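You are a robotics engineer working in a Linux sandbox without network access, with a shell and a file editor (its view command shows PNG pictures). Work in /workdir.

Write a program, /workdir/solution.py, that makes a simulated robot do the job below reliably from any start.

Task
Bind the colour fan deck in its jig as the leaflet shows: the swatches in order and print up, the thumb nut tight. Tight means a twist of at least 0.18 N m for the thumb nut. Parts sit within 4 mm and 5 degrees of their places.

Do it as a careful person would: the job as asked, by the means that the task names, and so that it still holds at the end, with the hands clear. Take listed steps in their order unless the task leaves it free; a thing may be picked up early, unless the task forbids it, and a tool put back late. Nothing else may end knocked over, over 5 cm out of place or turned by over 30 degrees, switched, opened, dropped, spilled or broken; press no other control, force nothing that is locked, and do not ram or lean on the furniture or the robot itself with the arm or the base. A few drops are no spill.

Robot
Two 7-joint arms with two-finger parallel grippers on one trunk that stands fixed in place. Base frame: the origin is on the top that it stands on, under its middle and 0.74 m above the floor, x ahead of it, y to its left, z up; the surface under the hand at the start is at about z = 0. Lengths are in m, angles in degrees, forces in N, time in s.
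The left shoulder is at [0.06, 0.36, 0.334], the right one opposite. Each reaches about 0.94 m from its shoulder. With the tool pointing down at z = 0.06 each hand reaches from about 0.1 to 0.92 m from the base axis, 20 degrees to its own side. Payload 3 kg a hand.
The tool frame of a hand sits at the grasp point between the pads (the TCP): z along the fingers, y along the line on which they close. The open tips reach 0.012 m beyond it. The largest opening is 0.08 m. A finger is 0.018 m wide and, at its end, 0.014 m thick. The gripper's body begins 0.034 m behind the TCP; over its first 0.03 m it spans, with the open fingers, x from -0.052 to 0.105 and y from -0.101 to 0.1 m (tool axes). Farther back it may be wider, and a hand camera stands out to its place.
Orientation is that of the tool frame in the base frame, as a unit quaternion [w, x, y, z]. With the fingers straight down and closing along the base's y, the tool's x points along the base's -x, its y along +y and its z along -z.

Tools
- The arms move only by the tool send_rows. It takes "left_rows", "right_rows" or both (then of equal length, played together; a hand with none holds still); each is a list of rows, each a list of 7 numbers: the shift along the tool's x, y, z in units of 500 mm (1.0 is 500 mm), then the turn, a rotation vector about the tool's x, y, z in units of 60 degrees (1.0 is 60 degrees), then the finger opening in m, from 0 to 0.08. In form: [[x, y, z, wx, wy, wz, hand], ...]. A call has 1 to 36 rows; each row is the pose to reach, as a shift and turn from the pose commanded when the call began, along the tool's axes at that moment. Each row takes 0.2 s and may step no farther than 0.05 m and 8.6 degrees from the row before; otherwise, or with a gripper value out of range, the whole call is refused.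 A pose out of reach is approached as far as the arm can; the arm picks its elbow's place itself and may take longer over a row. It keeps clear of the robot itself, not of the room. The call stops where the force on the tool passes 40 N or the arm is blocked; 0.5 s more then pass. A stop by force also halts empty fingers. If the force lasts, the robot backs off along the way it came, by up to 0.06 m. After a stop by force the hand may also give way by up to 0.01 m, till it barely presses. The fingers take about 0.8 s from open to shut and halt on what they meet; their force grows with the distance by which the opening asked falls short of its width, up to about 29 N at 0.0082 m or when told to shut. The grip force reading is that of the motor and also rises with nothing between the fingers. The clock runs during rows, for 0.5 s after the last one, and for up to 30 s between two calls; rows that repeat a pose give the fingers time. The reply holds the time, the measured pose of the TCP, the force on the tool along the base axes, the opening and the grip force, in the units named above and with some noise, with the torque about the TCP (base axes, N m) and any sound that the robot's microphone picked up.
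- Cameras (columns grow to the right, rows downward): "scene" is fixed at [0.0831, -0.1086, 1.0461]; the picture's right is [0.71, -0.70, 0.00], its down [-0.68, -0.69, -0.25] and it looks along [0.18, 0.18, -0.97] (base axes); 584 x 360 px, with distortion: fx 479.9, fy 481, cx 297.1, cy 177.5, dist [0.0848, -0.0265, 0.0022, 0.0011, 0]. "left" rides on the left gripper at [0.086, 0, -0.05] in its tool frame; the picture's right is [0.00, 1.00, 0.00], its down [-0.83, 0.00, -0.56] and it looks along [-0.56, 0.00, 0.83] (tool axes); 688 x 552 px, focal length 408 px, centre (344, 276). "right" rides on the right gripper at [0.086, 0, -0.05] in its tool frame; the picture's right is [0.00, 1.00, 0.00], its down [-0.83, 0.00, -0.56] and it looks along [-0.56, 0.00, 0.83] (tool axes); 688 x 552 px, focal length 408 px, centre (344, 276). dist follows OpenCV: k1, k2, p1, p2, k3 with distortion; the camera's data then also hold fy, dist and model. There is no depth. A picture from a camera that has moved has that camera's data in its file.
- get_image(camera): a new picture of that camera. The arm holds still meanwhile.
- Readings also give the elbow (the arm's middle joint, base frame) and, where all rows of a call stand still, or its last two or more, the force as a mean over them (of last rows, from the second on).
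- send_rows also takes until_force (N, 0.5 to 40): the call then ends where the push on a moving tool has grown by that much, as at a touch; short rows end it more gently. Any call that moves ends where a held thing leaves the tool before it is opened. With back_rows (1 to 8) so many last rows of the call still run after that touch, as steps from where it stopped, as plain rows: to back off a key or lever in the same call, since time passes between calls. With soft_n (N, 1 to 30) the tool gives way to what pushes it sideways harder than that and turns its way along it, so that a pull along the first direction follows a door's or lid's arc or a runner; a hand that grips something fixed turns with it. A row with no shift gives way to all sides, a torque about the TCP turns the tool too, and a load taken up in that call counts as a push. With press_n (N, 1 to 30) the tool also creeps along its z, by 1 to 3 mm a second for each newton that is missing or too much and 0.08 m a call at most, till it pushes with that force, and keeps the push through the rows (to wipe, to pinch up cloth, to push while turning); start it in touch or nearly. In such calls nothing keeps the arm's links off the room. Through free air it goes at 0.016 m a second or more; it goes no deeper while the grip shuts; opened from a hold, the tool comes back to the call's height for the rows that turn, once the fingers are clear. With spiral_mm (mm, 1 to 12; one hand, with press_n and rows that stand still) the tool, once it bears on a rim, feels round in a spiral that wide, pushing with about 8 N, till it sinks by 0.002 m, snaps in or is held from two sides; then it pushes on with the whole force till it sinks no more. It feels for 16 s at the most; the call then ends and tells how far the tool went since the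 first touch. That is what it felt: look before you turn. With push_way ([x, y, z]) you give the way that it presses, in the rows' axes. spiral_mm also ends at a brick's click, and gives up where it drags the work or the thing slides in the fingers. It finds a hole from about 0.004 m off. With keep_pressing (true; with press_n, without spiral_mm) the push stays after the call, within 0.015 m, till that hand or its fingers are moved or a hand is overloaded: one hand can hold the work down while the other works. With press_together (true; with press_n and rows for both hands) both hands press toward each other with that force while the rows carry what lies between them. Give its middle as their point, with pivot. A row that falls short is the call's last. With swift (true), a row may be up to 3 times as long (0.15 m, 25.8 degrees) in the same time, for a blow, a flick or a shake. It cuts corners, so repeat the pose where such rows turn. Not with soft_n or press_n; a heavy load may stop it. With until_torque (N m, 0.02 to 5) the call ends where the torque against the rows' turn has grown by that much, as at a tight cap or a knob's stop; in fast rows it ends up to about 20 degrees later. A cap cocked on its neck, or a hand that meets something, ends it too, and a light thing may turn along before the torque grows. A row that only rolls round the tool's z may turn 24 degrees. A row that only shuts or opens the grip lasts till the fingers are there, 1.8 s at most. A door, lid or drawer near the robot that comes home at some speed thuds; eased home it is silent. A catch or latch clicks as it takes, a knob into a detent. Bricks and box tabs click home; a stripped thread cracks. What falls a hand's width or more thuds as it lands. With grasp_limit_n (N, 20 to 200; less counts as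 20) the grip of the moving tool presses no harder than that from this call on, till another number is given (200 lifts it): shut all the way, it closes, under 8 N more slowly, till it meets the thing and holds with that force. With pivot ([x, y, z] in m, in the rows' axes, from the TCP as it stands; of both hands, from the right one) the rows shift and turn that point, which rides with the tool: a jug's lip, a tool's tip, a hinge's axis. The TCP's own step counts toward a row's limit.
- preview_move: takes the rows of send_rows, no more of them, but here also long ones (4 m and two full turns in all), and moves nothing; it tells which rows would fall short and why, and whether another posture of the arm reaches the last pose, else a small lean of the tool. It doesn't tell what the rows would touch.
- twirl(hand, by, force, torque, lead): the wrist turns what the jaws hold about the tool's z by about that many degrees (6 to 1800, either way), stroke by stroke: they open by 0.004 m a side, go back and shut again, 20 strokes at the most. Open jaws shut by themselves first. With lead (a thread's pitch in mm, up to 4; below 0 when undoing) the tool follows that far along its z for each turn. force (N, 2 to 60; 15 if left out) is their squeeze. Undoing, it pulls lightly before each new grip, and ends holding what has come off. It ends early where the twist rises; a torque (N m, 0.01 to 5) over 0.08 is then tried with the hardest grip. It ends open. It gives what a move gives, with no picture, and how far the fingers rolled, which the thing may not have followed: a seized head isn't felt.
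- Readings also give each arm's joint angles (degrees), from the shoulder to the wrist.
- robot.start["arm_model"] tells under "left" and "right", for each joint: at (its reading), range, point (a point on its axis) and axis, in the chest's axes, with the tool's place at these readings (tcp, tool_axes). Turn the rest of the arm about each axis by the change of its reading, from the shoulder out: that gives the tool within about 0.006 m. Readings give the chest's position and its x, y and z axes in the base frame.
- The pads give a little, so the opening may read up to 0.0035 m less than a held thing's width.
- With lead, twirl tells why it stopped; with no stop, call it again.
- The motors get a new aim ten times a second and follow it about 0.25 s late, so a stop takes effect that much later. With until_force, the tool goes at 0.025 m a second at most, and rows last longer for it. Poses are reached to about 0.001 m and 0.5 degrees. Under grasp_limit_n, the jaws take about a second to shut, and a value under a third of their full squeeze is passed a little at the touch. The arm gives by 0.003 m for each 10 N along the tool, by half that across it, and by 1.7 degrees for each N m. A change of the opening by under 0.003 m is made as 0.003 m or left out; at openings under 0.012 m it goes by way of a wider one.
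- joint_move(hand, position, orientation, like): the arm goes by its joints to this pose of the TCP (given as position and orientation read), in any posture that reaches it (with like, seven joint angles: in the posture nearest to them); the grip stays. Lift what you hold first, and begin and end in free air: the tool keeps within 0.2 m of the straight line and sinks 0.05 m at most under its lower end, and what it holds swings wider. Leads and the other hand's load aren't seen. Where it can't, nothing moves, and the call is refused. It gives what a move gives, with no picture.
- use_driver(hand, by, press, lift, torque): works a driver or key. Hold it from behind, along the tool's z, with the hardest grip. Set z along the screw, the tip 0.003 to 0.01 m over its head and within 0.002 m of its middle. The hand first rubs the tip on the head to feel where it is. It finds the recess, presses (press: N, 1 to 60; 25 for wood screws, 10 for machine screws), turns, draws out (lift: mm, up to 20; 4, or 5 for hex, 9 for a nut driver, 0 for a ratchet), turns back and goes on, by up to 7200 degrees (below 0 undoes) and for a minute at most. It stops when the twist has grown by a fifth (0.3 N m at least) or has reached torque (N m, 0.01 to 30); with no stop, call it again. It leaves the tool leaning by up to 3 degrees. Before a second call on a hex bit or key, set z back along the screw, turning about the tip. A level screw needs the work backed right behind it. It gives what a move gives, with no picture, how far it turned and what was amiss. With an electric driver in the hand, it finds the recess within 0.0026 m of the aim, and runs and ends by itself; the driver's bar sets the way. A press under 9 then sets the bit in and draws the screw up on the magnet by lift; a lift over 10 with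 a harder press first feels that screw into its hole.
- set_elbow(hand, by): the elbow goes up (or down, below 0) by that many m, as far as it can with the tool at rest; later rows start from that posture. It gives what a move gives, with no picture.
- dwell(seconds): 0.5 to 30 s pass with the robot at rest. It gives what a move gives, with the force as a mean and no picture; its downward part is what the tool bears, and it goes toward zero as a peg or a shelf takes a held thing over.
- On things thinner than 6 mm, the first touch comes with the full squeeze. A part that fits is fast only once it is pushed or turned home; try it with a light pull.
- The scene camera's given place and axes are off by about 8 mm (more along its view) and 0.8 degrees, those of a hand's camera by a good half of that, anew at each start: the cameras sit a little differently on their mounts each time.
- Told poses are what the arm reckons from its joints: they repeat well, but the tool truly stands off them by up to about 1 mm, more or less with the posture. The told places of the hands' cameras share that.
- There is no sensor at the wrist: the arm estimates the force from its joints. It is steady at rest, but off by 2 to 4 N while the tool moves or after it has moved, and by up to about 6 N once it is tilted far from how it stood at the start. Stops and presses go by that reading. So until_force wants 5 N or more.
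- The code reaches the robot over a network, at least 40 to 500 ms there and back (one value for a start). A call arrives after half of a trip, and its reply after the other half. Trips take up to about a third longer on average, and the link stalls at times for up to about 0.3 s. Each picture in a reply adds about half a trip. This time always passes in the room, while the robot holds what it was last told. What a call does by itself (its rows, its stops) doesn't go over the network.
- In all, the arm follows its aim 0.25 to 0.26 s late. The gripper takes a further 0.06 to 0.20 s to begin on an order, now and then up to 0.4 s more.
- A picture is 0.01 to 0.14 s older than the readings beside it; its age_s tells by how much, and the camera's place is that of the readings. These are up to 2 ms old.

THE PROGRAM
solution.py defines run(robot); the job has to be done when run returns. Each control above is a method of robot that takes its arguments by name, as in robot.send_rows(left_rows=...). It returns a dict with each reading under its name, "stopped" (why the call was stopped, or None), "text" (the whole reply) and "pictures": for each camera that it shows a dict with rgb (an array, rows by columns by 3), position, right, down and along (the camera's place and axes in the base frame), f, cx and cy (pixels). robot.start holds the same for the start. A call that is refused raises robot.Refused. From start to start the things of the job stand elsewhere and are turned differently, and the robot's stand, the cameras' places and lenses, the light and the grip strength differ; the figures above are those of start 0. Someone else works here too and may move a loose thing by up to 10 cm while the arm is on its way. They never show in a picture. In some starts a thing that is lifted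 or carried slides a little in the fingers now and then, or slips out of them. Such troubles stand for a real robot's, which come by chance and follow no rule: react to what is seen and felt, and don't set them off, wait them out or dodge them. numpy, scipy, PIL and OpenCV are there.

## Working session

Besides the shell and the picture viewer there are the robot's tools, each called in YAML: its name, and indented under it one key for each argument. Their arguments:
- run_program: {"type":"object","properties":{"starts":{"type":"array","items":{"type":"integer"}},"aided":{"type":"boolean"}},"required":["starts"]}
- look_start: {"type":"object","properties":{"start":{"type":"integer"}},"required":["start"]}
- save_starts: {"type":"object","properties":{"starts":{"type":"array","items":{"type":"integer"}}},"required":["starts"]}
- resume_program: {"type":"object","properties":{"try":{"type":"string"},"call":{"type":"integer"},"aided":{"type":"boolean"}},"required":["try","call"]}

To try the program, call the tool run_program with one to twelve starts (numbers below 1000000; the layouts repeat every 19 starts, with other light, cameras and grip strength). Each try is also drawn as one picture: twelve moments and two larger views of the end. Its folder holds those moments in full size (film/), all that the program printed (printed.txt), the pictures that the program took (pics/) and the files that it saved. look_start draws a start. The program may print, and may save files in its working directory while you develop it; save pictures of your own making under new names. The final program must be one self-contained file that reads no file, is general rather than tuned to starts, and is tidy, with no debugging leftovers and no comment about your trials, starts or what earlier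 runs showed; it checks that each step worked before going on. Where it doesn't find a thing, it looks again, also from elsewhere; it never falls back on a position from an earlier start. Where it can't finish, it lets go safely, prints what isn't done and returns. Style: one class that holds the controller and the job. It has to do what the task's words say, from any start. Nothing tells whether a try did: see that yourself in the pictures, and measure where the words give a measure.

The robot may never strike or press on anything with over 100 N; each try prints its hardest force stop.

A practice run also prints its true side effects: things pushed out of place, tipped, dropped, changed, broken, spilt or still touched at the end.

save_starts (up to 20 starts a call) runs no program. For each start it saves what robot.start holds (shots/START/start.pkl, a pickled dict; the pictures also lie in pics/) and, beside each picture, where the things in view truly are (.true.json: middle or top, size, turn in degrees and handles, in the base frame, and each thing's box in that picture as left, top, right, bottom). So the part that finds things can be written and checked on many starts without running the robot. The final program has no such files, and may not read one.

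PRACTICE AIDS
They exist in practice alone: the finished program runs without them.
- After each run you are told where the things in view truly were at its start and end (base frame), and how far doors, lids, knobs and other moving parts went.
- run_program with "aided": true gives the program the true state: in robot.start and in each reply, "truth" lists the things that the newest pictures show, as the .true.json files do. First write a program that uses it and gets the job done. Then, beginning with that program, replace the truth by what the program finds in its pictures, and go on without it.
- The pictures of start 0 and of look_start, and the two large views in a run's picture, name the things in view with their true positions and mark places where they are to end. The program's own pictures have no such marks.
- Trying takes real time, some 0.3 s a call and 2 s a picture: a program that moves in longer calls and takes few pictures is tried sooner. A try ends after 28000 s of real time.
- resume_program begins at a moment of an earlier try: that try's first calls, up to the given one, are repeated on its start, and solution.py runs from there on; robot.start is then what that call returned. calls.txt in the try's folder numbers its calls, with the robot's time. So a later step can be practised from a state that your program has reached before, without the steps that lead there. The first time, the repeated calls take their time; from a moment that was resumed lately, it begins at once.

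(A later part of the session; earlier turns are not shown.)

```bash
            light = np.log(self.sample(part.view.rgb, pixels) + 10)
            steps = np.hypot(*np.gradient(light, axis=(0, 1))).max(2)
            steps *= ndimage.minimum_filter(self.sample(part.view.clear, pixels), 3) > 0.99
            cost += np.maximum(steps - 0.05, 0).mean() / 0.008
        return cost

    def choose_grasp(self, part, refused):
        """The best hand and grasp, and a place to set the part down first where it needs a new grasp."""
        grasps, costs, direct = (np.array(column) for column in zip(*self.grasps(part)))
        costs = costs + [self.crowding(part, part.pose @ grasp) + self.roughness(part, part.pose @ grasp)
                         for grasp in grasps]

        def effort(hand, pose, which):
            result = np.full(len(grasps), np.inf)
            if which.any():
                result[which] = self.postures(hand, pose @ grasps[which],
                                              [self.over(pose, grasp) for grasp in grasps[which]])[1]
            return result

        def setting(hand, pose, which):
            result = effort(hand, pose, which)
            if part.shape in RINGS:
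                leans = grasps[:, 2, 2].round(3)
                result = np.array([result[leans == lean].min() for lean in leans])
            return result

        taking, fitting, options = {}, {}, []
        for hand in HANDS:
            taking[hand] = costs + effort(hand, part.pose, np.isfinite(costs))
            for failed_hand, failed in refused:
                alike = [gap(part.pose @ grasp, failed) for grasp in grasps]
                taking[hand] += [3 * (failed_hand == hand and off < 0.012 and turn < 17) for off, turn in alike]
            fitting[hand] = setting(hand, self.seat(part), direct)
            options.append((taking[hand] + fitting[hand] + 0.3 * (self.tool(hand)[2, 3] > 0.5), hand, None))
        if min(option[0].min() for option in options) > 6 and part.shape != "cover":
            for slot in self.free_slots:
                if part.shape in RINGS:
                    slot = frame((*carry(slot, (MIDDLE, 0, 0))[:2], BOARD_TOP + THICKNESS[part.shape]))
                cramped = np.array([self.crowding(part, slot @ grasp) for grasp in grasps])
                onward = min((effort(hand, slot, direct) + fitting[hand] + cramped).min() for hand in HANDS)
                if onward < 5:
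                    options += [(taking[hand] + setting(hand, slot, np.isfinite(taking[hand])) + onward + 5, hand, slot)
                                for hand in HANDS]
        total, hand, slot = min(options, key=lambda option: option[0].min())
        if not np.isfinite(total.min()):
            raise Setback(f"no arm reaches the {part.name}")
        return hand, grasps[total.argmin()], slot

    # ---------------------------------------------------------------------- handling

    def take(self, part, refused):
        """Picks the part up. Returns the hand, and the place to set it down if it needs a new grasp."""
        hand, grasp, slot = self.choose_grasp(part, refused)
        refused.append((hand, part.pose @ grasp))
        self.go_above(hand, [part.pose @ grasp], [self.over(part.pose, grasp)])
        refused.pop()
        self.opening[hand] = GRIP_WIDTH[part.shape] + (0.022 if part.shape == "cover" else 0.009)
        is_ring = part.shape in RINGS
        spread = (5, 5, 2, 0.3, 0.3, 0.01) if is_ring else (5, 5, 3, 1.5, 1.5, 3)
        views = []
        for clearance in (0.03 if part.shape == "cover" else 0.02, 0.0, None):
            if not views:
                self.move(hand, self.aim[hand], rest=2)
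            views.append(self.look(hand))
            pose, share = self.fit(part, part.pose, views[-1:], spread, (20, 10, 5, 3))
            if share < 0.5 or gap(pose, part.pose)[0] > 0.008:
                raise Setback(f"the {part.name} is no longer where it was")
            if len(views) > 1:
                together, agreeing = self.fit(part, part.pose, views, spread, (10, 5, 3))
                pose = together if agreeing > 0.8 * share else pose
            part.pose = pose
            if clearance is None:
                break
            goal = raised(part.pose @ grasp, clearance)
            if not clearance:
                self.settle(hand, raised(goal, 0.014 + 0.01 * (part.shape == "cover")))
            if not self.move(hand, goal, 0.005, until_force=8):
                if gap(goal, self.tool(hand))[0] > 0.004:
                    refused.append((hand, part.pose @ grasp))
                    raise Setback(f"something is in the way beside the {part.name}")
                self.move(hand, raised(self.aim[hand], 0.0005))
        if gap(part.pose @ grasp, views[-1].tool)[0] > 0.005:
            raise Setback(f"the {part.name} has shifted under the hand")
        lying = part.pose
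        part.in_hand = inv(views[-1].tool) @ part.pose
        self.set_fingers(hand, 0.0)
        self.held[hand] = part
        refused.append((hand, lying @ grasp))
        self.check_hold(hand)
        self.move(hand, raised(self.aim[hand], 0.02), 0.005, rest=0)
        refused.pop()
        self.move(hand, self.over(lying, grasp), 0.02, rest=0)
        if part.shape == "strip" and tilt_of(lying) < 2 and abs(lying[2, 3] - RIB_TOP - THICKNESS["strip"]) < 0.003:
            if all(gap(lying, known)[0] > 0.02 for known in self.free_slots):
                self.free_slots.append(frame(lying[:3, 3], yaw_of(lying)))
        return hand, slot

    def remeasure_in_hand(self, hand, view):
        """Updates how the held part sits between the fingers."""
        part = self.held[hand]
        spread = (2, 2, 0.5, 1, 1, 0.01) if part.shape in RINGS else (4, 4, 2, 2, 3, 3)
        results = []
        for reaches in ((12, 6, 3), (50, 25, 12, 6, 3)):
            results.append(self.fit(part, view.tool @ part.in_hand, [view], spread, reaches))
            if results[-1][1] > 0.9:
                break
        pose, share = max(results, key=lambda result: result[1])
        if share > 0.4:
            part.pose, part.in_hand = pose, inv(view.tool) @ pose
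        return share > 0.4

    def remeasure_jig(self, views):
        hand = views[0].hand
        pose, share = self.fit(self.jig, self.jig_seen_by.get(hand, self.jig.pose), views, FIXED, (7, 4, 3))
        if share > 0.5:
            self.jig_seen_by[hand] = pose
        return share > 0.5

    def bring_over(self, hand, place):
        """Carries the held part over a place. Returns the place, turned as suits the arm for a ring."""
        part = self.held[hand]
        grasp = inv(part.in_hand)
        places = [place @ frame(yaw=yaw) for yaw in (range(0, 360, 20) if part.shape in RINGS else (0,))]
        tools = [option @ grasp for option in places]
        # With the camera on the robot's side, the jig's label is in view.
        penalties = np.array([1 + tool[0, 0] for tool in tools])
        return places[self.go_above(hand, tools, [self.over(option, grasp) for option in places], penalties)]

    def set_down(self, hand, place):
        """Lays the held part down on a free place."""
        part = self.held[hand]
        place = self.bring_over(hand, place)
        self.remeasure_in_hand(hand, self.look(hand))
        self.move(hand, raised(place, 0.02) @ inv(part.in_hand), 0.005, until_force=8)
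        self.move(hand, raised(place, -0.001) @ inv(part.in_hand), 0.002, until_force=6)
        self.let_go(hand)
        self.rise(hand)

    def line_up(self, hand, height, aside):
        """Holds the part with its underside at that height over its place; returns the tool's seated pose."""
        part = self.held[hand]

        def seated():
            seat = self.seat(part, hand) @ frame((*aside, 0))
            if part.shape in RINGS:
                seat = frame(seat[:3, 3], yaw_of(part.pose))
            return seat @ inv(part.in_hand)

        lift = height + THICKNESS[part.shape] - (inv(self.jig.pose) @ self.seat(part))[2, 3]
        for margin in (0.004, 0.0):
            view = self.look(hand)
            if not self.remeasure_in_hand(hand, view):
                raise Setback(f"the {part.name} sits askew in the fingers")
            self.remeasure_jig([view])
            self.settle(hand, raised(seated(), lift + margin))
        return seated(), lift

    def lay_cover(self, hand):
        """Lowers the back cover between the jig's pins."""
        for height in (JIG_PINS[-1][2] + 0.006, JIG_PINS[0][2] + 0.004):
            seated, lift = self.line_up(hand, height, (0, 0))
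            if not self.move(hand, raised(seated, max(lift - 0.035, -0.003)), 0.002, until_force=7):
                break
        if self.tool(hand)[2, 3] - seated[2, 3] > 0.003:
            raise Setback("the back cover caught on a pin")
        self.let_go(hand)

    def thread_on(self, hand):
        """Puts the held part's hole over the post and takes it down to the stack."""
        part = self.held[hand]
        for aside in np.r_[np.zeros((2, 3)), 0.0015 * spokes(6)][:, :2]:
            seated, lift = self.line_up(hand, POST_TOP + 0.003, aside)
            if self.move(hand, raised(seated, lift - 0.011), 0.001, rest=0, until_force=6):
                break
            self.move(hand, raised(seated, lift + 0.006), 0.004, rest=2)
        else:
            raise Setback(f"the {part.name} does not go over the post")
        self.post = self.post + 0.7 * aside
        # The fingertips stop just short of the stack.
        tips = carry(seated, [(x, 0, FINGERTIP) for x in (-0.007, 0.007)])[:, 2].min()
        stack = self.seat(part, hand)[2, 3] - THICKNESS[part.shape]
        self.move(hand, raised(seated, max(stack + 0.0008 - tips, 0.0005)), 0.004, until_force=8)
        self.let_go(hand)

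    def screw_on(self, hand):
        """Sets the nut on the post and turns it down tight."""
        seated, lift = self.line_up(hand, POST_TOP + 0.003, (0, 0))
        raise KeyboardInterrupt

    def confirm(self, hand, part):
        """Looks whether the part lies in its place."""
        self.opening[hand] = 0.08 if self.tool(hand)[2, 3] > 0.09 else self.opening[hand]
        self.move(hand, raised(self.aim[hand], 0.135 - self.aim[hand][2, 3]), 0.02, rest=2)
        views = [self.look(hand)]
        part.pose, part.done = self.seat(part, hand), True
        if part.shape == "cover":
            views.append(self.look_at(hand, self.jig.pose[:3, 3], 0.21, (0, -20, 20), (-15,)))
        self.remeasure_jig(views)
        seat = self.seat(part, hand)
        spread = (1, 1, 3, 0.3, 0.3, 0.01) if part.shape in RINGS else (1.5, 1.5, 3, 1, 2, 3)
        part.pose, share = self.fit(part, seat, views, spread, (8, 4, 3))
        off, turned = gap(seat, part.pose)
        part.done = share > 0.5 and off < 0.003 and turned < 3.5
        if not part.done:
            raise Setback(f"the {part.name} does not lie in its place")
        if part.shape == "cover":
            self.post = self.post + (inv(seat) @ part.pose)[:2, 3]

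    # ---------------------------------------------------------------------- the job

    def prepare(self):
        """Finds the jig and the parts, and calibrates the cameras."""
        views = []
        for shift in (0.0, 0.04, -0.04):
            views += self.survey(shift)
            self.note_places(views)
            if self.jig.pose is not None:
                break
        else:
            raise Setback("the jig is nowhere to be seen")
        for hand in HANDS:
            self.calibrate(hand)
        self.note_places(views)
        self.map_clutter(views)

    def install(self, part):
        """Brings one part to its place, starting over after a setback."""
        refused, lost = [], part.pose is None
        for attempt in range(8):
            try:
                if lost or (part.shape != "strip" and not self.inspect(part, part.pose)):
                    self.search(part)
                hand, slot = self.take(part, refused)
                lost = False
                if slot is not None:
                    self.set_down(hand, slot)
                    part.view = None
                    continue
                self.bring_over(hand, self.seat(part, hand))
                self.move(hand, self.aim[hand])
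                {"cover": self.lay_cover, "nut": self.screw_on}.get(part.shape, self.thread_on)(hand)
                self.confirm(hand, part)
                return
            except Setback as setback:
                print(f"{part.name}: {setback}")
                if part.pose is None or any(self.held.values()):
                    raise
                lost = True
        raise Setback(f"the {part.name} could not be fitted")

    def run(self):
        try:
            self.prepare()
            for part in self.parts:
                self.install(part)
        except Setback as setback:
            print(f"Stopped: {setback}. Not done:", ", ".join(part.name for part in self.parts if not part.done))


def run(robot):
    FanDeckBinder(robot).run()
EOF
cat > dev/offline.py <<'EOF'
import sys; sys.path.insert(0,'/workdir/dev')
from util import *
import main; from main import *
TT=pickle.load(open('/workdir/dev/truth.pkl','rb'))
class Fake:
    def __init__(s,st): s.start=load(f'/workdir/shots/{st}/start.pkl')
    def get_image(s,camera): return {'pictures':{camera:s.pic}}
def surveyed(st):
    r=Fake(st); b=FanDeckBinder(r); V=[]
    P=[load(f) for f in sorted(glob.glob(f'/workdir/runs/00[45]_start{st}/v*over.pkl'))]
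    for i in (2,1,3,4,0):
        r.pic=P[i]; V.append(b.look(hand_of(P[i])))
    return b,V
EOF
cat > dev/t_survey.py <<'EOF'
from offline import *
import time
for st in map(int,sys.argv[1:]):
    t=time.time(); b,V=surveyed(st); b.note_places(V); T=TT[st]; out=[]
    j=np.array(T['sign arch']['centre'][:2])+(-0.144,0.439)
    out.append('jig %s %.1f'%(((b.jig.pose[:2,3]-j)*1000).round(),yaw_of(b.jig.pose)))
    for p in b.parts:
        if p.pose is None: out.append(p.name+' MISSING'); continue
        e=norm(b.middle(p)[:2]-T[p.name]['centre'][:2])*1000; a=0 if p.shape in RINGS else (yaw_of(p.pose)-T[p.name]['yaw']-90+180)%360-180
        out.append('%.0f'%e if e<13 and abs(a)<4 else f'{p.name} BAD {e:.0f} {a:.0f}')
    print(st,' '.join(out),'rings',[len(b.sightings(p,V)) for p in b.parts[-2:]],'%.0fs'%(time.time()-t))
EOF
cd dev; export OMP_NUM_THREADS=1; (python3 t_survey.py 0 1 2 3 4 5 6 7 8 9 > /tmp/o1 2>&1 &  python3 t_survey.py 10 11 12 13 14 15 16 17 18 > /tmp/o2 2>&1; wait); cat /tmp/o1 /tmp/o2
```

```text
0 jig [ 2. -0.] -0.1 back cover BAD 4 180 3 6 2 6 2 3 1 3 1 2 5 rings [27, 21] 11s
1 jig [ 3. -3.] -1.4 11 4 4 4 5 2 5 4 5 6 spacer collar BAD 14 0 5 rings [27, 21] 11s
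2 jig [-1. -2.] -0.1 8 8 7 7 8 7 8 7 7 8 spacer collar BAD 264 0 7 rings [14, 26] 11s
3 jig [4. 6.] -0.0 10 4 5 5 5 4 5 5 4 4 4 4 rings [26, 23] 11s
4 jig [-3. -5.] 0.4 4 7 8 6 7 6 7 7 7 7 7 4 rings [22, 21] 11s
5 jig [-2. -0.] 0.0 4 3 4 4 3 6 5 3 5 3 2 2 rings [24, 20] 10s
6 jig [2. 6.] -0.3 6 6 6 7 5 7 8 6 6 5 6 6 rings [31, 25] 11s
7 jig [-5.  4.] 0.1 7 3 6 5 6 5 5 6 2 5 2 6 rings [17, 20] 10s
8 jig [5. 6.] -0.1 3 4 2 2 2 2 4 3 4 2 2 2 rings [24, 30] 11s
9 jig [1. 7.] 0.2 12 9 5 6 6 7 10 5 6 6 5 4 rings [14, 25] 10s
10 jig [ 0. -2.] -0.2 7 7 2 2 3 1 3 2 2 2 4 4 rings [20, 17] 11s
11 jig [-8. -1.] 0.3 5 1 8 1 8 3 1 8 1 8 2 5 rings [26, 25] 10s
12 jig [-7. -5.] 0.0 12 1 blue swatch BAD 8 -180 9 9 3 1 8 10 9 8 8 rings [29, 23] 11s
13 jig [-2. -7.] -0.2 4 8 7 10 7 5 7 6 6 8 8 8 rings [16, 23] 11s
14 jig [-5.  2.] -0.4 8 4 7 3 5 5 3 8 3 5 3 2 rings [23, 29] 11s
15 jig [ 2. -5.] -0.5 7 7 2 6 6 6 8 2 6 7 8 8 rings [19, 27] 11s
16 jig [-1.  3.] -0.0 6 9 1 1 1 8 10 1 1 1 4 1 rings [18, 22] 10s
17 jig [1. 3.] -0.9 1 5 2 5 2 3 6 3 2 3 4 2 rings [19, 22] 10s
18 jig [2. 3.] 0.1 6 4 3 5 3 5 4 3 3 4 4 3 rings [31, 24] 11s
```

```bash
cd /workdir; ls; ls dev runs; wc dev/main.py
```

```text
dev
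pics
runs
shots
solution.py
start0
dev:
base.py
fix0r.npy
log.sh
main.py
mont.py
offline.py
show.sh
t_survey.py
truth.pkl
util.py
vis.py

runs:
002_start1
003_start0
004_start0
004_start1
004_start2
004_start3
004_start4
004_start5
004_start6
004_start7
004_start8
004_start9
005_start10
005_start11
005_start12
005_start13
005_start14
005_start15
005_start16
005_start17
005_start18
006_start0
007_start0
008_start0
 1155  6921 59968 dev/main.py
```

```bash
cd /workdir; sed -n 1,480p dev/main.py
```

```text
"""Binds the colour fan deck in its jig: back cover, swatches, front cover, collar, thumb nut.

Poses are 4 x 4 matrices. A part's frame sits on its top face at the middle of its hole (or at
the foot of its post), z up out of the print, x toward the far end. The jig's frame sits on the
table under its middle, x pointing away from the label.
"""
from itertools import product
from types import SimpleNamespace

import cv2
import numpy as np
from numpy.linalg import inv, norm
from scipy import ndimage
from scipy.optimize import least_squares
from scipy.spatial.transform import Rotation

HANDS = ("left", "right")

# The parts in the leaflet's order: name, shape and colour (in a light that shows the table as WOOD).
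PARTS = (
    ("back cover", "cover", (72, 69, 67)),
    ("purple swatch", "strip", (110, 72, 128)),
    ("blue swatch", "strip", (76, 92, 167)),
    ("teal swatch", "strip", (53, 130, 125)),
    ("green swatch", "strip", (106, 168, 80)),
    ("yellow swatch", "strip", (228, 188, 54)),
    ("orange swatch", "strip", (207, 109, 49)),
    ("red swatch", "strip", (207, 74, 67)),
    ("pink swatch", "strip", (209, 130, 148)),
    ("front cover", "strip", (244, 230, 214)),
    ("spacer collar", "collar", (140, 135, 128)),
    ("thumb nut", "nut", (150, 105, 30)),
)
WOOD = np.array([160.0, 125.0, 90.0])
JIG_COLOUR = (100, 72, 52)

# Sizes in m.
NEAR_END, FAR_END, HALF_WIDTH = -0.015, 0.110, 0.020
MIDDLE = (NEAR_END + FAR_END) / 2
POST_LENGTH = 0.057
THICKNESS = {"cover": 0.004, "strip": 0.004, "collar": 0.009, "nut": 0.013}
GRIP_WIDTH = {"cover": 0.008, "strip": 0.040, "collar": 0.019, "nut": 0.026}
RINGS = {"collar": (0.0045, 0.0095), "nut": (0.0042, 0.0131)}
PRINT_BOXES = ((0.045, 0.102, 0.000, 0.009), (0.085, 0.102, -0.014, -0.007))
JIG_BOX = (-0.084, 0.084, -0.039, 0.039)
JIG_LABEL = (-0.0835, -0.0745, -0.0222, 0.0222)
JIG_SCREWS = tuple(product((-0.076, 0.076), (-0.031, 0.031)))
JIG_PINS = ((-0.048, 0.025, 0.028), (-0.048, -0.025, 0.028), (-0.0675, 0, 0.028),
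            (0.0675, 0, 0.028), (0.045, 0.0255, 0.067), (0.045, -0.0255, 0.067))
JIG_BASE_TOP, JIG_BED_TOP, SCREW_TOP, SCREW_RADIUS = 0.008, 0.018, 0.009, 0.0032
POST_TOP = JIG_BED_TOP + THICKNESS["cover"] + POST_LENGTH
BOARD_TOP, RIB_TOP = 0.005, 0.014
FINGERTIP = 0.012
PAD_EDGE = (0.009, 0.0075)

WORKSPACE = (-0.02, 0.66, -0.66, 0.90)
CARRY_HEIGHT = 0.112
NUT_TORQUE = 0.26

# How far a pose may be from its guess: mm along and degrees about its own axes.
FLAT = (30, 30, 2, 0.3, 0.3, 20)
LOOSE = (30, 30, 10, 8, 8, 20)
FIXED = (2, 2, 1, 0.05, 0.05, 0.2)


class Setback(Exception):
    """A step did not work; the part has to be found and taken again."""


def frame(at=(0, 0, 0), yaw=0.0, pitch=0.0, roll=0.0):
    pose = np.eye(4)
    pose[:3, :3] = Rotation.from_euler("ZYX", [yaw, pitch, roll], degrees=True).as_matrix()
    pose[:3, 3] = at
    return pose


def downward(at, yaw=0.0, lean=0.0):
    """A tool pose with the fingers down and the camera on the -x side; lean < 0 raises the camera."""
    return frame(at, yaw, 180 - lean)


def nudge(change):
    """The small motion given as mm along and degrees about three axes."""
    pose = np.eye(4)
    pose[:3, :3] = cv2.Rodrigues(np.radians(change[3:]))[0]
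    pose[:3, 3] = np.divide(change[:3], 1000)
    return pose


def raised(pose, by):
    return frame((0, 0, by)) @ pose


def carry(pose, points):
    return np.asarray(points) @ pose[:3, :3].T + pose[:3, 3]


def yaw_of(pose):
    return np.degrees(np.arctan2(pose[1, 0], pose[0, 0]))


def tilt_of(pose):
    return np.degrees(np.arccos(np.clip(pose[2, 2], -1, 1)))


def gap(first, second):
    """Distance (m) and angle (degrees) between two poses."""
    step = inv(first) @ second
    return norm(step[:3, 3]), np.degrees(Rotation.from_matrix(step[:3, :3]).magnitude())


def patch(box, z, rows, columns):
    """A grid of points on a level rectangle."""
    return np.array(list(product(np.linspace(*box[:2], rows), np.linspace(*box[2:], columns), [z])))


def spokes(count):
    angle = np.arange(count) * 2 * np.pi / count
    return np.c_[np.cos(angle), np.sin(angle), np.zeros(count)]


def within(x, y, box, margin=0.0):
    return (x > box[0] - margin) & (x < box[1] + margin) & (y > box[2] - margin) & (y < box[3] + margin)


def hue_gap(rgb, colour):
    """How far colours are apart, whatever their brightness."""
    rgb, colour = np.asarray(rgb, np.float32) + 1, np.asarray(colour, np.float32) + 1
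    return norm(rgb / rgb.sum(-1, keepdims=True) - colour / colour.sum(), axis=-1)


class FanDeckBinder:
    """Controls the two arms and does the job."""

    def __init__(self, robot):
        self.robot = robot
        self.reading = robot.start
        self.arm = {hand: {key: np.array(value) for key, value in robot.start["arm_model"][hand].items()}
                    for hand in HANDS}
        self.aim = {hand: self.tool(hand) for hand in HANDS}
        self.opening = dict.fromkeys(HANDS, 0.08)
        self.held = dict.fromkeys(HANDS)
        self.mount = {hand: inv(self.tool(hand)) @ self.told_camera(robot.start["pictures"][hand])
                      for hand in HANDS}
        self.mount_error = {hand: np.eye(4) for hand in HANDS}
        self.gain = dict.fromkeys(HANDS)
        self.parts = [SimpleNamespace(name=name, shape=shape, colour=colour, pose=None, in_hand=None,
                                      view=None, done=False) for name, shape, colour in PARTS]
        self.jig = SimpleNamespace(name="jig", shape="jig", colour=JIG_COLOUR, pose=None, done=True)
        self.jig_seen_by = {}
        self.post = np.array([-MIDDLE, 0.0])
        self.free_slots = []
        self.clutter = None
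        self.random = np.random.default_rng(0)

    # ------------------------------------------------------------------ kinematics

    def chain(self, hand, angles):
        """Joint points, joint axes and tool poses for rows of joint angles."""
        arm = self.arm[hand]
        turn = np.tile(np.eye(3), (len(angles), 1, 1))
        shift = np.tile(self.reading["chest position"], (len(angles), 1))
        points, axes = [], []
        for axis, point, angle in zip(arm["axis"], arm["point"], np.radians(angles - arm["at"]).T):
            cross = np.cross(np.eye(3), axis / norm(axis))
            points.append(turn @ point + shift)
            axes.append(turn @ axis)
            angle = angle[:, None, None]
            turn = turn @ (np.eye(3) + np.sin(angle) * cross + (1 - np.cos(angle)) * (cross @ cross))
            shift = points[-1] - turn @ point
        tools = np.tile(np.eye(4), (len(angles), 1, 1))
        tools[:, :3, :3] = turn @ Rotation.from_matrix(arm["tool_axes"].T).as_matrix()
        tools[:, :3, 3] = turn @ arm["tcp"] + shift
        return np.stack(points, 1), np.stack(axes, 1), tools

    def solve(self, hand, goals, angles, rounds):
        """Joint angles that reach the goals from the given ones, and whether each does."""
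        low, high = self.arm[hand]["range"].T + [[1], [-1]]
        for _ in range(rounds):
            points, axes, tools = self.chain(hand, angles)
            twist = Rotation.from_matrix(goals[:, :3, :3] @ tools[:, :3, :3].mT).as_rotvec()
            miss = np.c_[goals[:, :3, 3] - tools[:, :3, 3], 0.25 * twist]
            jacobian = np.concatenate([np.cross(axes, tools[:, None, :3, 3] - points), 0.25 * axes], 2)
            ease = np.clip(np.minimum(angles - low, high - angles) / 12, 0.05, 1)[..., None]
            step = ease * jacobian @ np.linalg.solve(
                jacobian.mT @ (ease * jacobian) + 1e-4 * np.eye(6), miss[..., None])
            step = np.degrees(step[..., 0])
            angles = np.clip(angles + step / np.maximum(1, abs(step).max(1, keepdims=True) / 25), low, high)
        return angles, norm(miss, axis=1) < 5e-4

    def balls(self, hand, angles):
        """The arm as balls: middles and radii; 0-1 are the shoulder, 9 and on the wrist and hand."""
        points, axes, tools = self.chain(hand, angles)
        shoulder, upper, elbow, wrist = (points[:, i] for i in (0, 2, 3, 4))
        forearm = wrist + axes[:, 4] * ((elbow - wrist) * axes[:, 4]).sum(1, keepdims=True)
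        balls = [(shoulder + side * axes[:, 1], 0.065) for side in (-0.065, 0.065)]
        balls += [(shoulder + part * (upper - shoulder), 0.06) for part in (0.4, 0.7)]
        balls += [(elbow + side * axes[:, 3], 0.065) for side in (-0.05, 0.05)]
        balls += [(forearm + part * (wrist - forearm), 0.06) for part in (0.25, 0.5, 0.75)]
        balls += [(wrist + side * axes[:, 5], 0.055) for side in (-0.06, 0.06)]
        on_tool = [((0, 0, z), 0.048) for z in (-0.13, -0.18, -0.23)]
        on_tool += [((0, y, -0.06), 0.03) for y in (-0.075, -0.025, 0.025, 0.075)]
        on_tool += [((0.086, 0, -0.056), 0.025), ((0, 0, 0), FINGERTIP)]
        part = self.held[hand]
        if part is not None:
            on_tool += [(corner, 0.001) for corner in carry(part.in_hand, self.corners(part))]
        balls += [(tools[:, :3, :3] @ np.array(at) + tools[:, :3, 3], radius) for at, radius in on_tool]
        return np.stack([ball[0] for ball in balls], 1), np.array([ball[1] for ball in balls])

    def clearances(self, hand, angles, other_angles=None):
        """For each posture, the room to the robot itself, above the work and before the leaflets."""
        middles, radii = self.balls(hand, angles)
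        x, y, z = np.moveaxis(middles, 2, 0)
        room = [np.hypot(x + 0.01, y) - 0.055 - radii]
        for arm in self.arm.values():
            foot = arm["point"][0]
            out = np.hypot(np.hypot(x - foot[0], y - foot[1]), np.maximum(z - 0.334, 0))
            room.append((out - np.where(z < 0.14, 0.085, 0.07) - radii)[:, 7:])
        others = [(middles[:, :3], radii[:3], 9)]
        if other_angles is not None:
            others.append((*self.balls(self.other(hand), other_angles[None]), 0))
        for centres, sizes, first in others:
            apart = norm(middles[:, first:, None] - centres[:, None], axis=3)
            room.append((apart - sizes).min(2) - radii[first:])
        ahead = (0.47 + 0.58 * np.minimum(z, 0.42) - x) * 0.86 - radii
        return np.c_[np.concatenate(room, 1).min(1), (z - radii).min(1) - 0.092, ahead.min(1)]

    def postures(self, hand, lows, highs):
        """For pairs of a low and a high tool pose: the best posture at the high one, and its cost."""
        inward = 1 if hand == "right" else -1
        away = np.array(lows)[:, :2, 3] - self.arm[hand]["point"][0, :2]
        seeds = np.array([(-0.6 * swing, 10 - 0.4 * abs(swing), swing, 125, wrist, 45, roll)
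                          for swing, wrist in ((0, 0), (60, 40), (-60, -40), (100, 100), (-100, -100))
                          for roll in (-150, -45, 60)])
        angles = np.tile(seeds, (len(lows), 1))
        angles[:, 0] += np.repeat(inward * np.degrees(np.arctan2(away[:, 1], away[:, 0])), len(seeds))
        low, high = self.arm[hand]["range"].T
        cost = np.zeros(len(angles))
        for goals, rounds in ((lows, 30), (highs, 10)):
            before = angles
            angles, reached = self.solve(hand, np.repeat(goals, len(seeds), 0), angles, rounds)
            spare = np.minimum(np.minimum(angles - low, high - angles).min(1), angles[:, 3] - 30)
            room = self.clearances(hand, angles)[:, 0]
            cost = np.maximum(cost, np.where(reached & (room > -0.01), 0, np.inf)
                              + (np.maximum(16 - spare, 0) / 8) ** 2
                              + (np.maximum(0.035 - room, 0) / 0.015) ** 2
                              + (abs(angles[:, 2]) + abs(angles[:, 4])) / 120)
        cost += np.maximum(abs(angles - before).max(1) - 35, 0) / 10
        best = cost.reshape(len(lows), -1).argmin(1) + np.arange(len(lows)) * len(seeds)
        return angles[best], cost[best]

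    # ---------------------------------------------------------------------- motion

    @staticmethod
    def other(hand):
        return HANDS[1 - HANDS.index(hand)]

    def tool(self, hand):
        pose = frame(self.reading[hand + "_position"])
        pose[:3, :3] = Rotation.from_quat(self.reading[hand + "_orientation"], scalar_first=True).as_matrix()
        return pose

    def joints(self, hand):
        return np.array(self.reading[hand + "_joint angles"])

    def check_hold(self, hand):
        part = self.held[hand]
        if part is None:
            return
        part.pose = self.tool(hand) @ part.in_hand
        if abs(self.reading[hand + "_opening"] - GRIP_WIDTH[part.shape]) > 0.004:
            self.held[hand] = None
            raise Setback(f"the {part.name} is not between the fingers")

    def row(self, hand, pose):
        step = inv(self.aim[hand]) @ pose
        turn = Rotation.from_matrix(step[:3, :3]).as_rotvec(degrees=True)
        return np.r_[step[:3, 3] / 0.5, turn / 60]

    def in_reach(self, hand, *poses):
        rows = [[*self.row(hand, pose).tolist(), self.opening[hand]] for pose in poses]
        return "fall short" not in self.robot.preview_move(**{hand + "_rows": rows})["text"]

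    def move(self, hand, goal, stride=0.03, rest=1, **options):
        """Moves the tool in a straight line. Returns False where something stopped it."""
        start, whole = self.aim[hand], self.row(hand, goal)
        length, angle = gap(start, goal)
        count = int(np.clip(np.ceil(max(length / stride, angle / 8)), 1, 36 - rest))
        shares = np.minimum(np.arange(1, count + rest + 1) / count, 1)
        rows = [[*(whole * share).tolist(), self.opening[hand]] for share in shares]
        self.reading = self.robot.send_rows(**{hand + "_rows": rows}, **options)
        self.aim[hand] = goal
        if self.reading["stopped"] and length > 1e-4:
            share = (self.tool(hand) - start)[:3, 3] @ (goal - start)[:3, 3] / length ** 2
            self.aim[hand] = start @ nudge(whole * share * np.repeat([500, 60], 3))
        off, turned = gap(self.aim[hand], self.tool(hand))
        if off > 0.004 or turned > 2:
            self.aim[hand] = self.tool(hand)
        self.check_hold(hand)
        return not self.reading["stopped"] and off <= 0.004

    def settle(self, hand, goal):
        """Moves the tool and takes out what it is left short."""
        self.move(hand, goal, 0.015, rest=2)
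        for _ in range(3):
            miss = (goal - self.tool(hand))[:3, 3]
            if norm(miss) < 0.0007:
                break
            self.aim[hand] = frame(-0.5 * miss) @ self.aim[hand]
            self.move(hand, goal, rest=2)

    def set_fingers(self, hand, opening):
        self.opening[hand] = float(opening)
        self.move(hand, self.aim[hand], rest=3)

    def let_go(self, hand):
        part, self.held[hand] = self.held[hand], None
        self.set_fingers(hand, GRIP_WIDTH[part.shape] + 0.012)

    def rise(self, hand):
        """Lifts the hand and what it holds straight up until they are above the work."""
        lack = -self.clearances(hand, self.joints(hand)[None])[0, 1]
        if lack > 0:
            self.move(hand, raised(self.aim[hand], lack + 0.01), 0.02)

    def find_way(self, hand, goal):
        """Postures that lead to the goal clear of the robot, the work and the leaflets."""
        start, beside = self.joints(hand), self.joints(self.other(hand))
        needed = np.minimum(self.clearances(hand, np.array([start, goal]), beside).min(0) - 0.004, (0.02, 0, 0))
        shares = np.linspace(0, 1, 16)[:, None]
        low, high = self.arm[hand]["range"].T
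        best = (np.inf, None)
        for spread, count in ((0, 1), (8, 80), (20, 200), (45, 500)):
            vias = start + (goal - start) * self.random.uniform(0.25, 0.75, (count, 1, 1))
            vias = np.clip(vias + self.random.normal(0, spread, (count, 1, 7)), low + 1, high - 1)
            ways = np.concatenate([start + (vias - start) * shares, vias + (goal - vias) * shares], 1)
            room = self.clearances(hand, ways.reshape(-1, 7), beside).reshape(count, -1, 3).min(1)
            lack = np.maximum(needed - room, 0).max(1)
            cost = 1e6 * lack + norm(np.diff(ways, axis=1), axis=2).sum(1)
            pick = cost.argmin()
            if lack[pick] < best[0]:
                best = (lack[pick], [vias[pick, 0], goal] if spread else [goal])
            if best[0] == 0:
                break
        if best[0] > 0.008:
            raise Setback(f"no clear way for the {hand} arm")
        return best[1]

    def travel(self, hand, goal):
        """Takes the arm through free air to a posture."""
        if abs(goal - self.joints(hand)).max() < 1:
            return
        self.rise(hand)
        for corner in self.find_way(hand, goal):
            start = self.joints(hand)
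            legs = int(abs(corner - start)[:6].max() // 70) + 1
            for angles in np.linspace(start, corner, legs + 1)[1:]:
                pose = self.chain(hand, angles[None])[2][0]
                quaternion = Rotation.from_matrix(pose[:3, :3]).as_quat(scalar_first=True)
                try:
                    self.reading = self.robot.joint_move(hand=hand, position=pose[:3, 3].tolist(),
                                                         orientation=quaternion.tolist(), like=angles.tolist())
                except self.robot.Refused as refusal:
                    raise Setback(f"the {hand} arm cannot go there: {refusal}") from None
                arrived = not self.reading["stopped"] and gap(pose, self.tool(hand))[0] < 0.006
                self.aim[hand] = pose if arrived else self.tool(hand)
                self.check_hold(hand)
                if self.reading["stopped"]:
                    raise Setback(f"the {hand} arm was stopped: {self.reading['stopped']}")

    def park(self, hand, work=None):
        """Raises an arm out of the way, its narrow side toward work that is close to its foot."""
        turn = -20.0
        if work is not None:
            away = work[:2] - self.arm[hand]["point"][0, :2]
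            if norm(away) < 0.3:
                turn = np.degrees(np.arctan2(away[1], away[0])) * (1 if hand == "right" else -1)
        posture = np.array([turn, -25, 0, 70, 0, 110, 0])
        if abs(posture - self.joints(hand)).max() > 12:
            self.travel(hand, posture)

    def go_above(self, hand, lows, highs, penalties=0.0):
        """Goes to the easiest of the high poses from which its low one is in reach; returns which."""
        angles, cost = self.postures(hand, lows, highs)
        cost = cost + penalties + abs(angles - self.joints(hand)).max(1) / 300
        for pick in np.argsort(cost)[:3]:
            if np.isfinite(cost[pick]):
                self.park(self.other(hand), lows[pick][:3, 3] if lows[pick][2, 3] < 0.2 else None)
                self.travel(hand, angles[pick])
                if lows is highs or self.in_reach(hand, highs[pick], lows[pick]):
                    return pick
        raise Setback(f"the {hand} arm does not reach")

    # ---------------------------------------------------------------------- cameras

    @staticmethod
    def told_camera(picture):
        pose = frame(picture["position"])
        pose[:3, :3] = Rotation.from_matrix(np.c_[picture["right"], picture["down"], picture["along"]]).as_matrix()
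        return pose

    def camera(self, view):
        return view.told @ self.mount_error[view.hand]

    def project(self, view, points, camera=None):
        local = carry(inv(self.camera(view) if camera is None else camera), points)
        return local[..., :2] / np.maximum(local[..., 2:], 0.005) * view.focal + view.centre

    @staticmethod
    def sample(image, pixels):
        values = cv2.remap(image, np.float32(pixels).reshape(len(pixels), -1, 2), None, cv2.INTER_LINEAR)
        return values.reshape(pixels.shape[:-1] + image.shape[2:])

    def blot(self, mask, view, points):
        """Clears the mask where the body with these corners is seen."""
        pixels = np.clip(self.project(view, points), -9000, 9000)
        hull = cv2.convexHull(np.int32(pixels.round()))
        cv2.fillConvexPoly(mask, hull, 0)
        cv2.polylines(mask, [hull], True, 0, 7)

    def look(self, hand):
        """Takes a picture, balanced so that the table has the colour WOOD."""
        picture = self.robot.get_image(camera=hand)["pictures"][hand]
        told = self.told_camera(picture)
        view = SimpleNamespace(hand=hand, told=told, tool=told @ inv(self.mount[hand]), focal=picture["f"],
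                               centre=np.array([picture["cx"], picture["cy"]]), rgb=np.float32(picture["rgb"]),
                               opening=self.reading[hand + "_opening"])
        view.clear = np.zeros(view.rgb.shape[:2], np.float32)
        view.clear[5:-5, 5:-5] = 1
        for side in (-1, 1):
            finger = [(x, side * (view.opening / 2 + y), z) for x in (-0.0105, 0.0105)
                      for y, z in ((0, 0.008), (0.015, 0.008), (0, -0.034), (0.03, -0.034))]
            self.blot(view.clear, view, carry(view.tool, finger))
        if self.gain[hand] is None:
            seen = view.rgb[::4, ::4].reshape(-1, 3)
            wood = WOOD
            for tolerance in (0.06, 0.03, 0.02):
                wood = np.median(seen[hue_gap(seen, wood) < tolerance], 0)
            self.gain[hand] = np.float32(WOOD / wood)
        view.rgb *= self.gain[hand]
        return view

    def look_at(self, hand, point, distance, yaws=(0,), leans=(-34,)):
        """Takes a picture of a point from whichever of the given sides is easiest."""
        poses = [downward((0, 0, 0), yaw, lean) for lean in leans for yaw in yaws]
        poses = [frame(point - carry(pose @ self.mount[hand], (0, -0.1 * distance, distance))) @ pose
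                 for pose in poses]
        self.go_above(hand, poses, poses)
        if self.held[hand] is None:
            self.opening[hand] = 0.08
        self.move(hand, self.aim[hand])
        return self.look(hand)

    def top_view(self, view, z, step, box=WORKSPACE):
        """The picture laid onto a level plane: colours, where they are valid, and the points."""
        x, y = np.meshgrid(np.arange(*box[:2], step), np.arange(*box[2:], step), indexing="ij")
        points = np.stack([x, y, np.full_like(x, z)], -1)
        pixels = self.project(view, points)
        valid = self.sample(view.clear, pixels) > 0.99
        crop = (ndimage.find_objects(np.uint8(valid)) or [np.s_[:2, :2]])[0]
        return self.sample(cv2.GaussianBlur(view.rgb, (0, 0), 0.8), pixels[crop]), valid[crop], points[crop]

    # ----------------------------------------------------------------- fitting poses

    @staticmethod
    def corners(thing):
        if thing.shape == "jig":
            return np.array(list(product(JIG_BOX[:2], JIG_BOX[2:], (0, JIG_BED_TOP))))
        if thing.shape in RINGS:
            rim = spokes(8) * RINGS[thing.shape][1]
            return np.r_[rim, rim - (0, 0, THICKNESS[thing.shape])]
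        return np.array(list(product((NEAR_END, FAR_END), (-HALF_WIDTH, HALF_WIDTH), (-THICKNESS["strip"], 0))))

    @staticmethod
    def outline(shape, eye, opening):
        """A shape as seen from the eye: edge points, directions out of its face, points on the face."""
        def rectangle(box, top, bottom, out):
            for axis, end in product((0, 1), (0, 1)):
                normal = np.eye(3)[axis] * (2 * end - 1)
                first, last = box[2 - 2 * axis:4 - 2 * axis]
```

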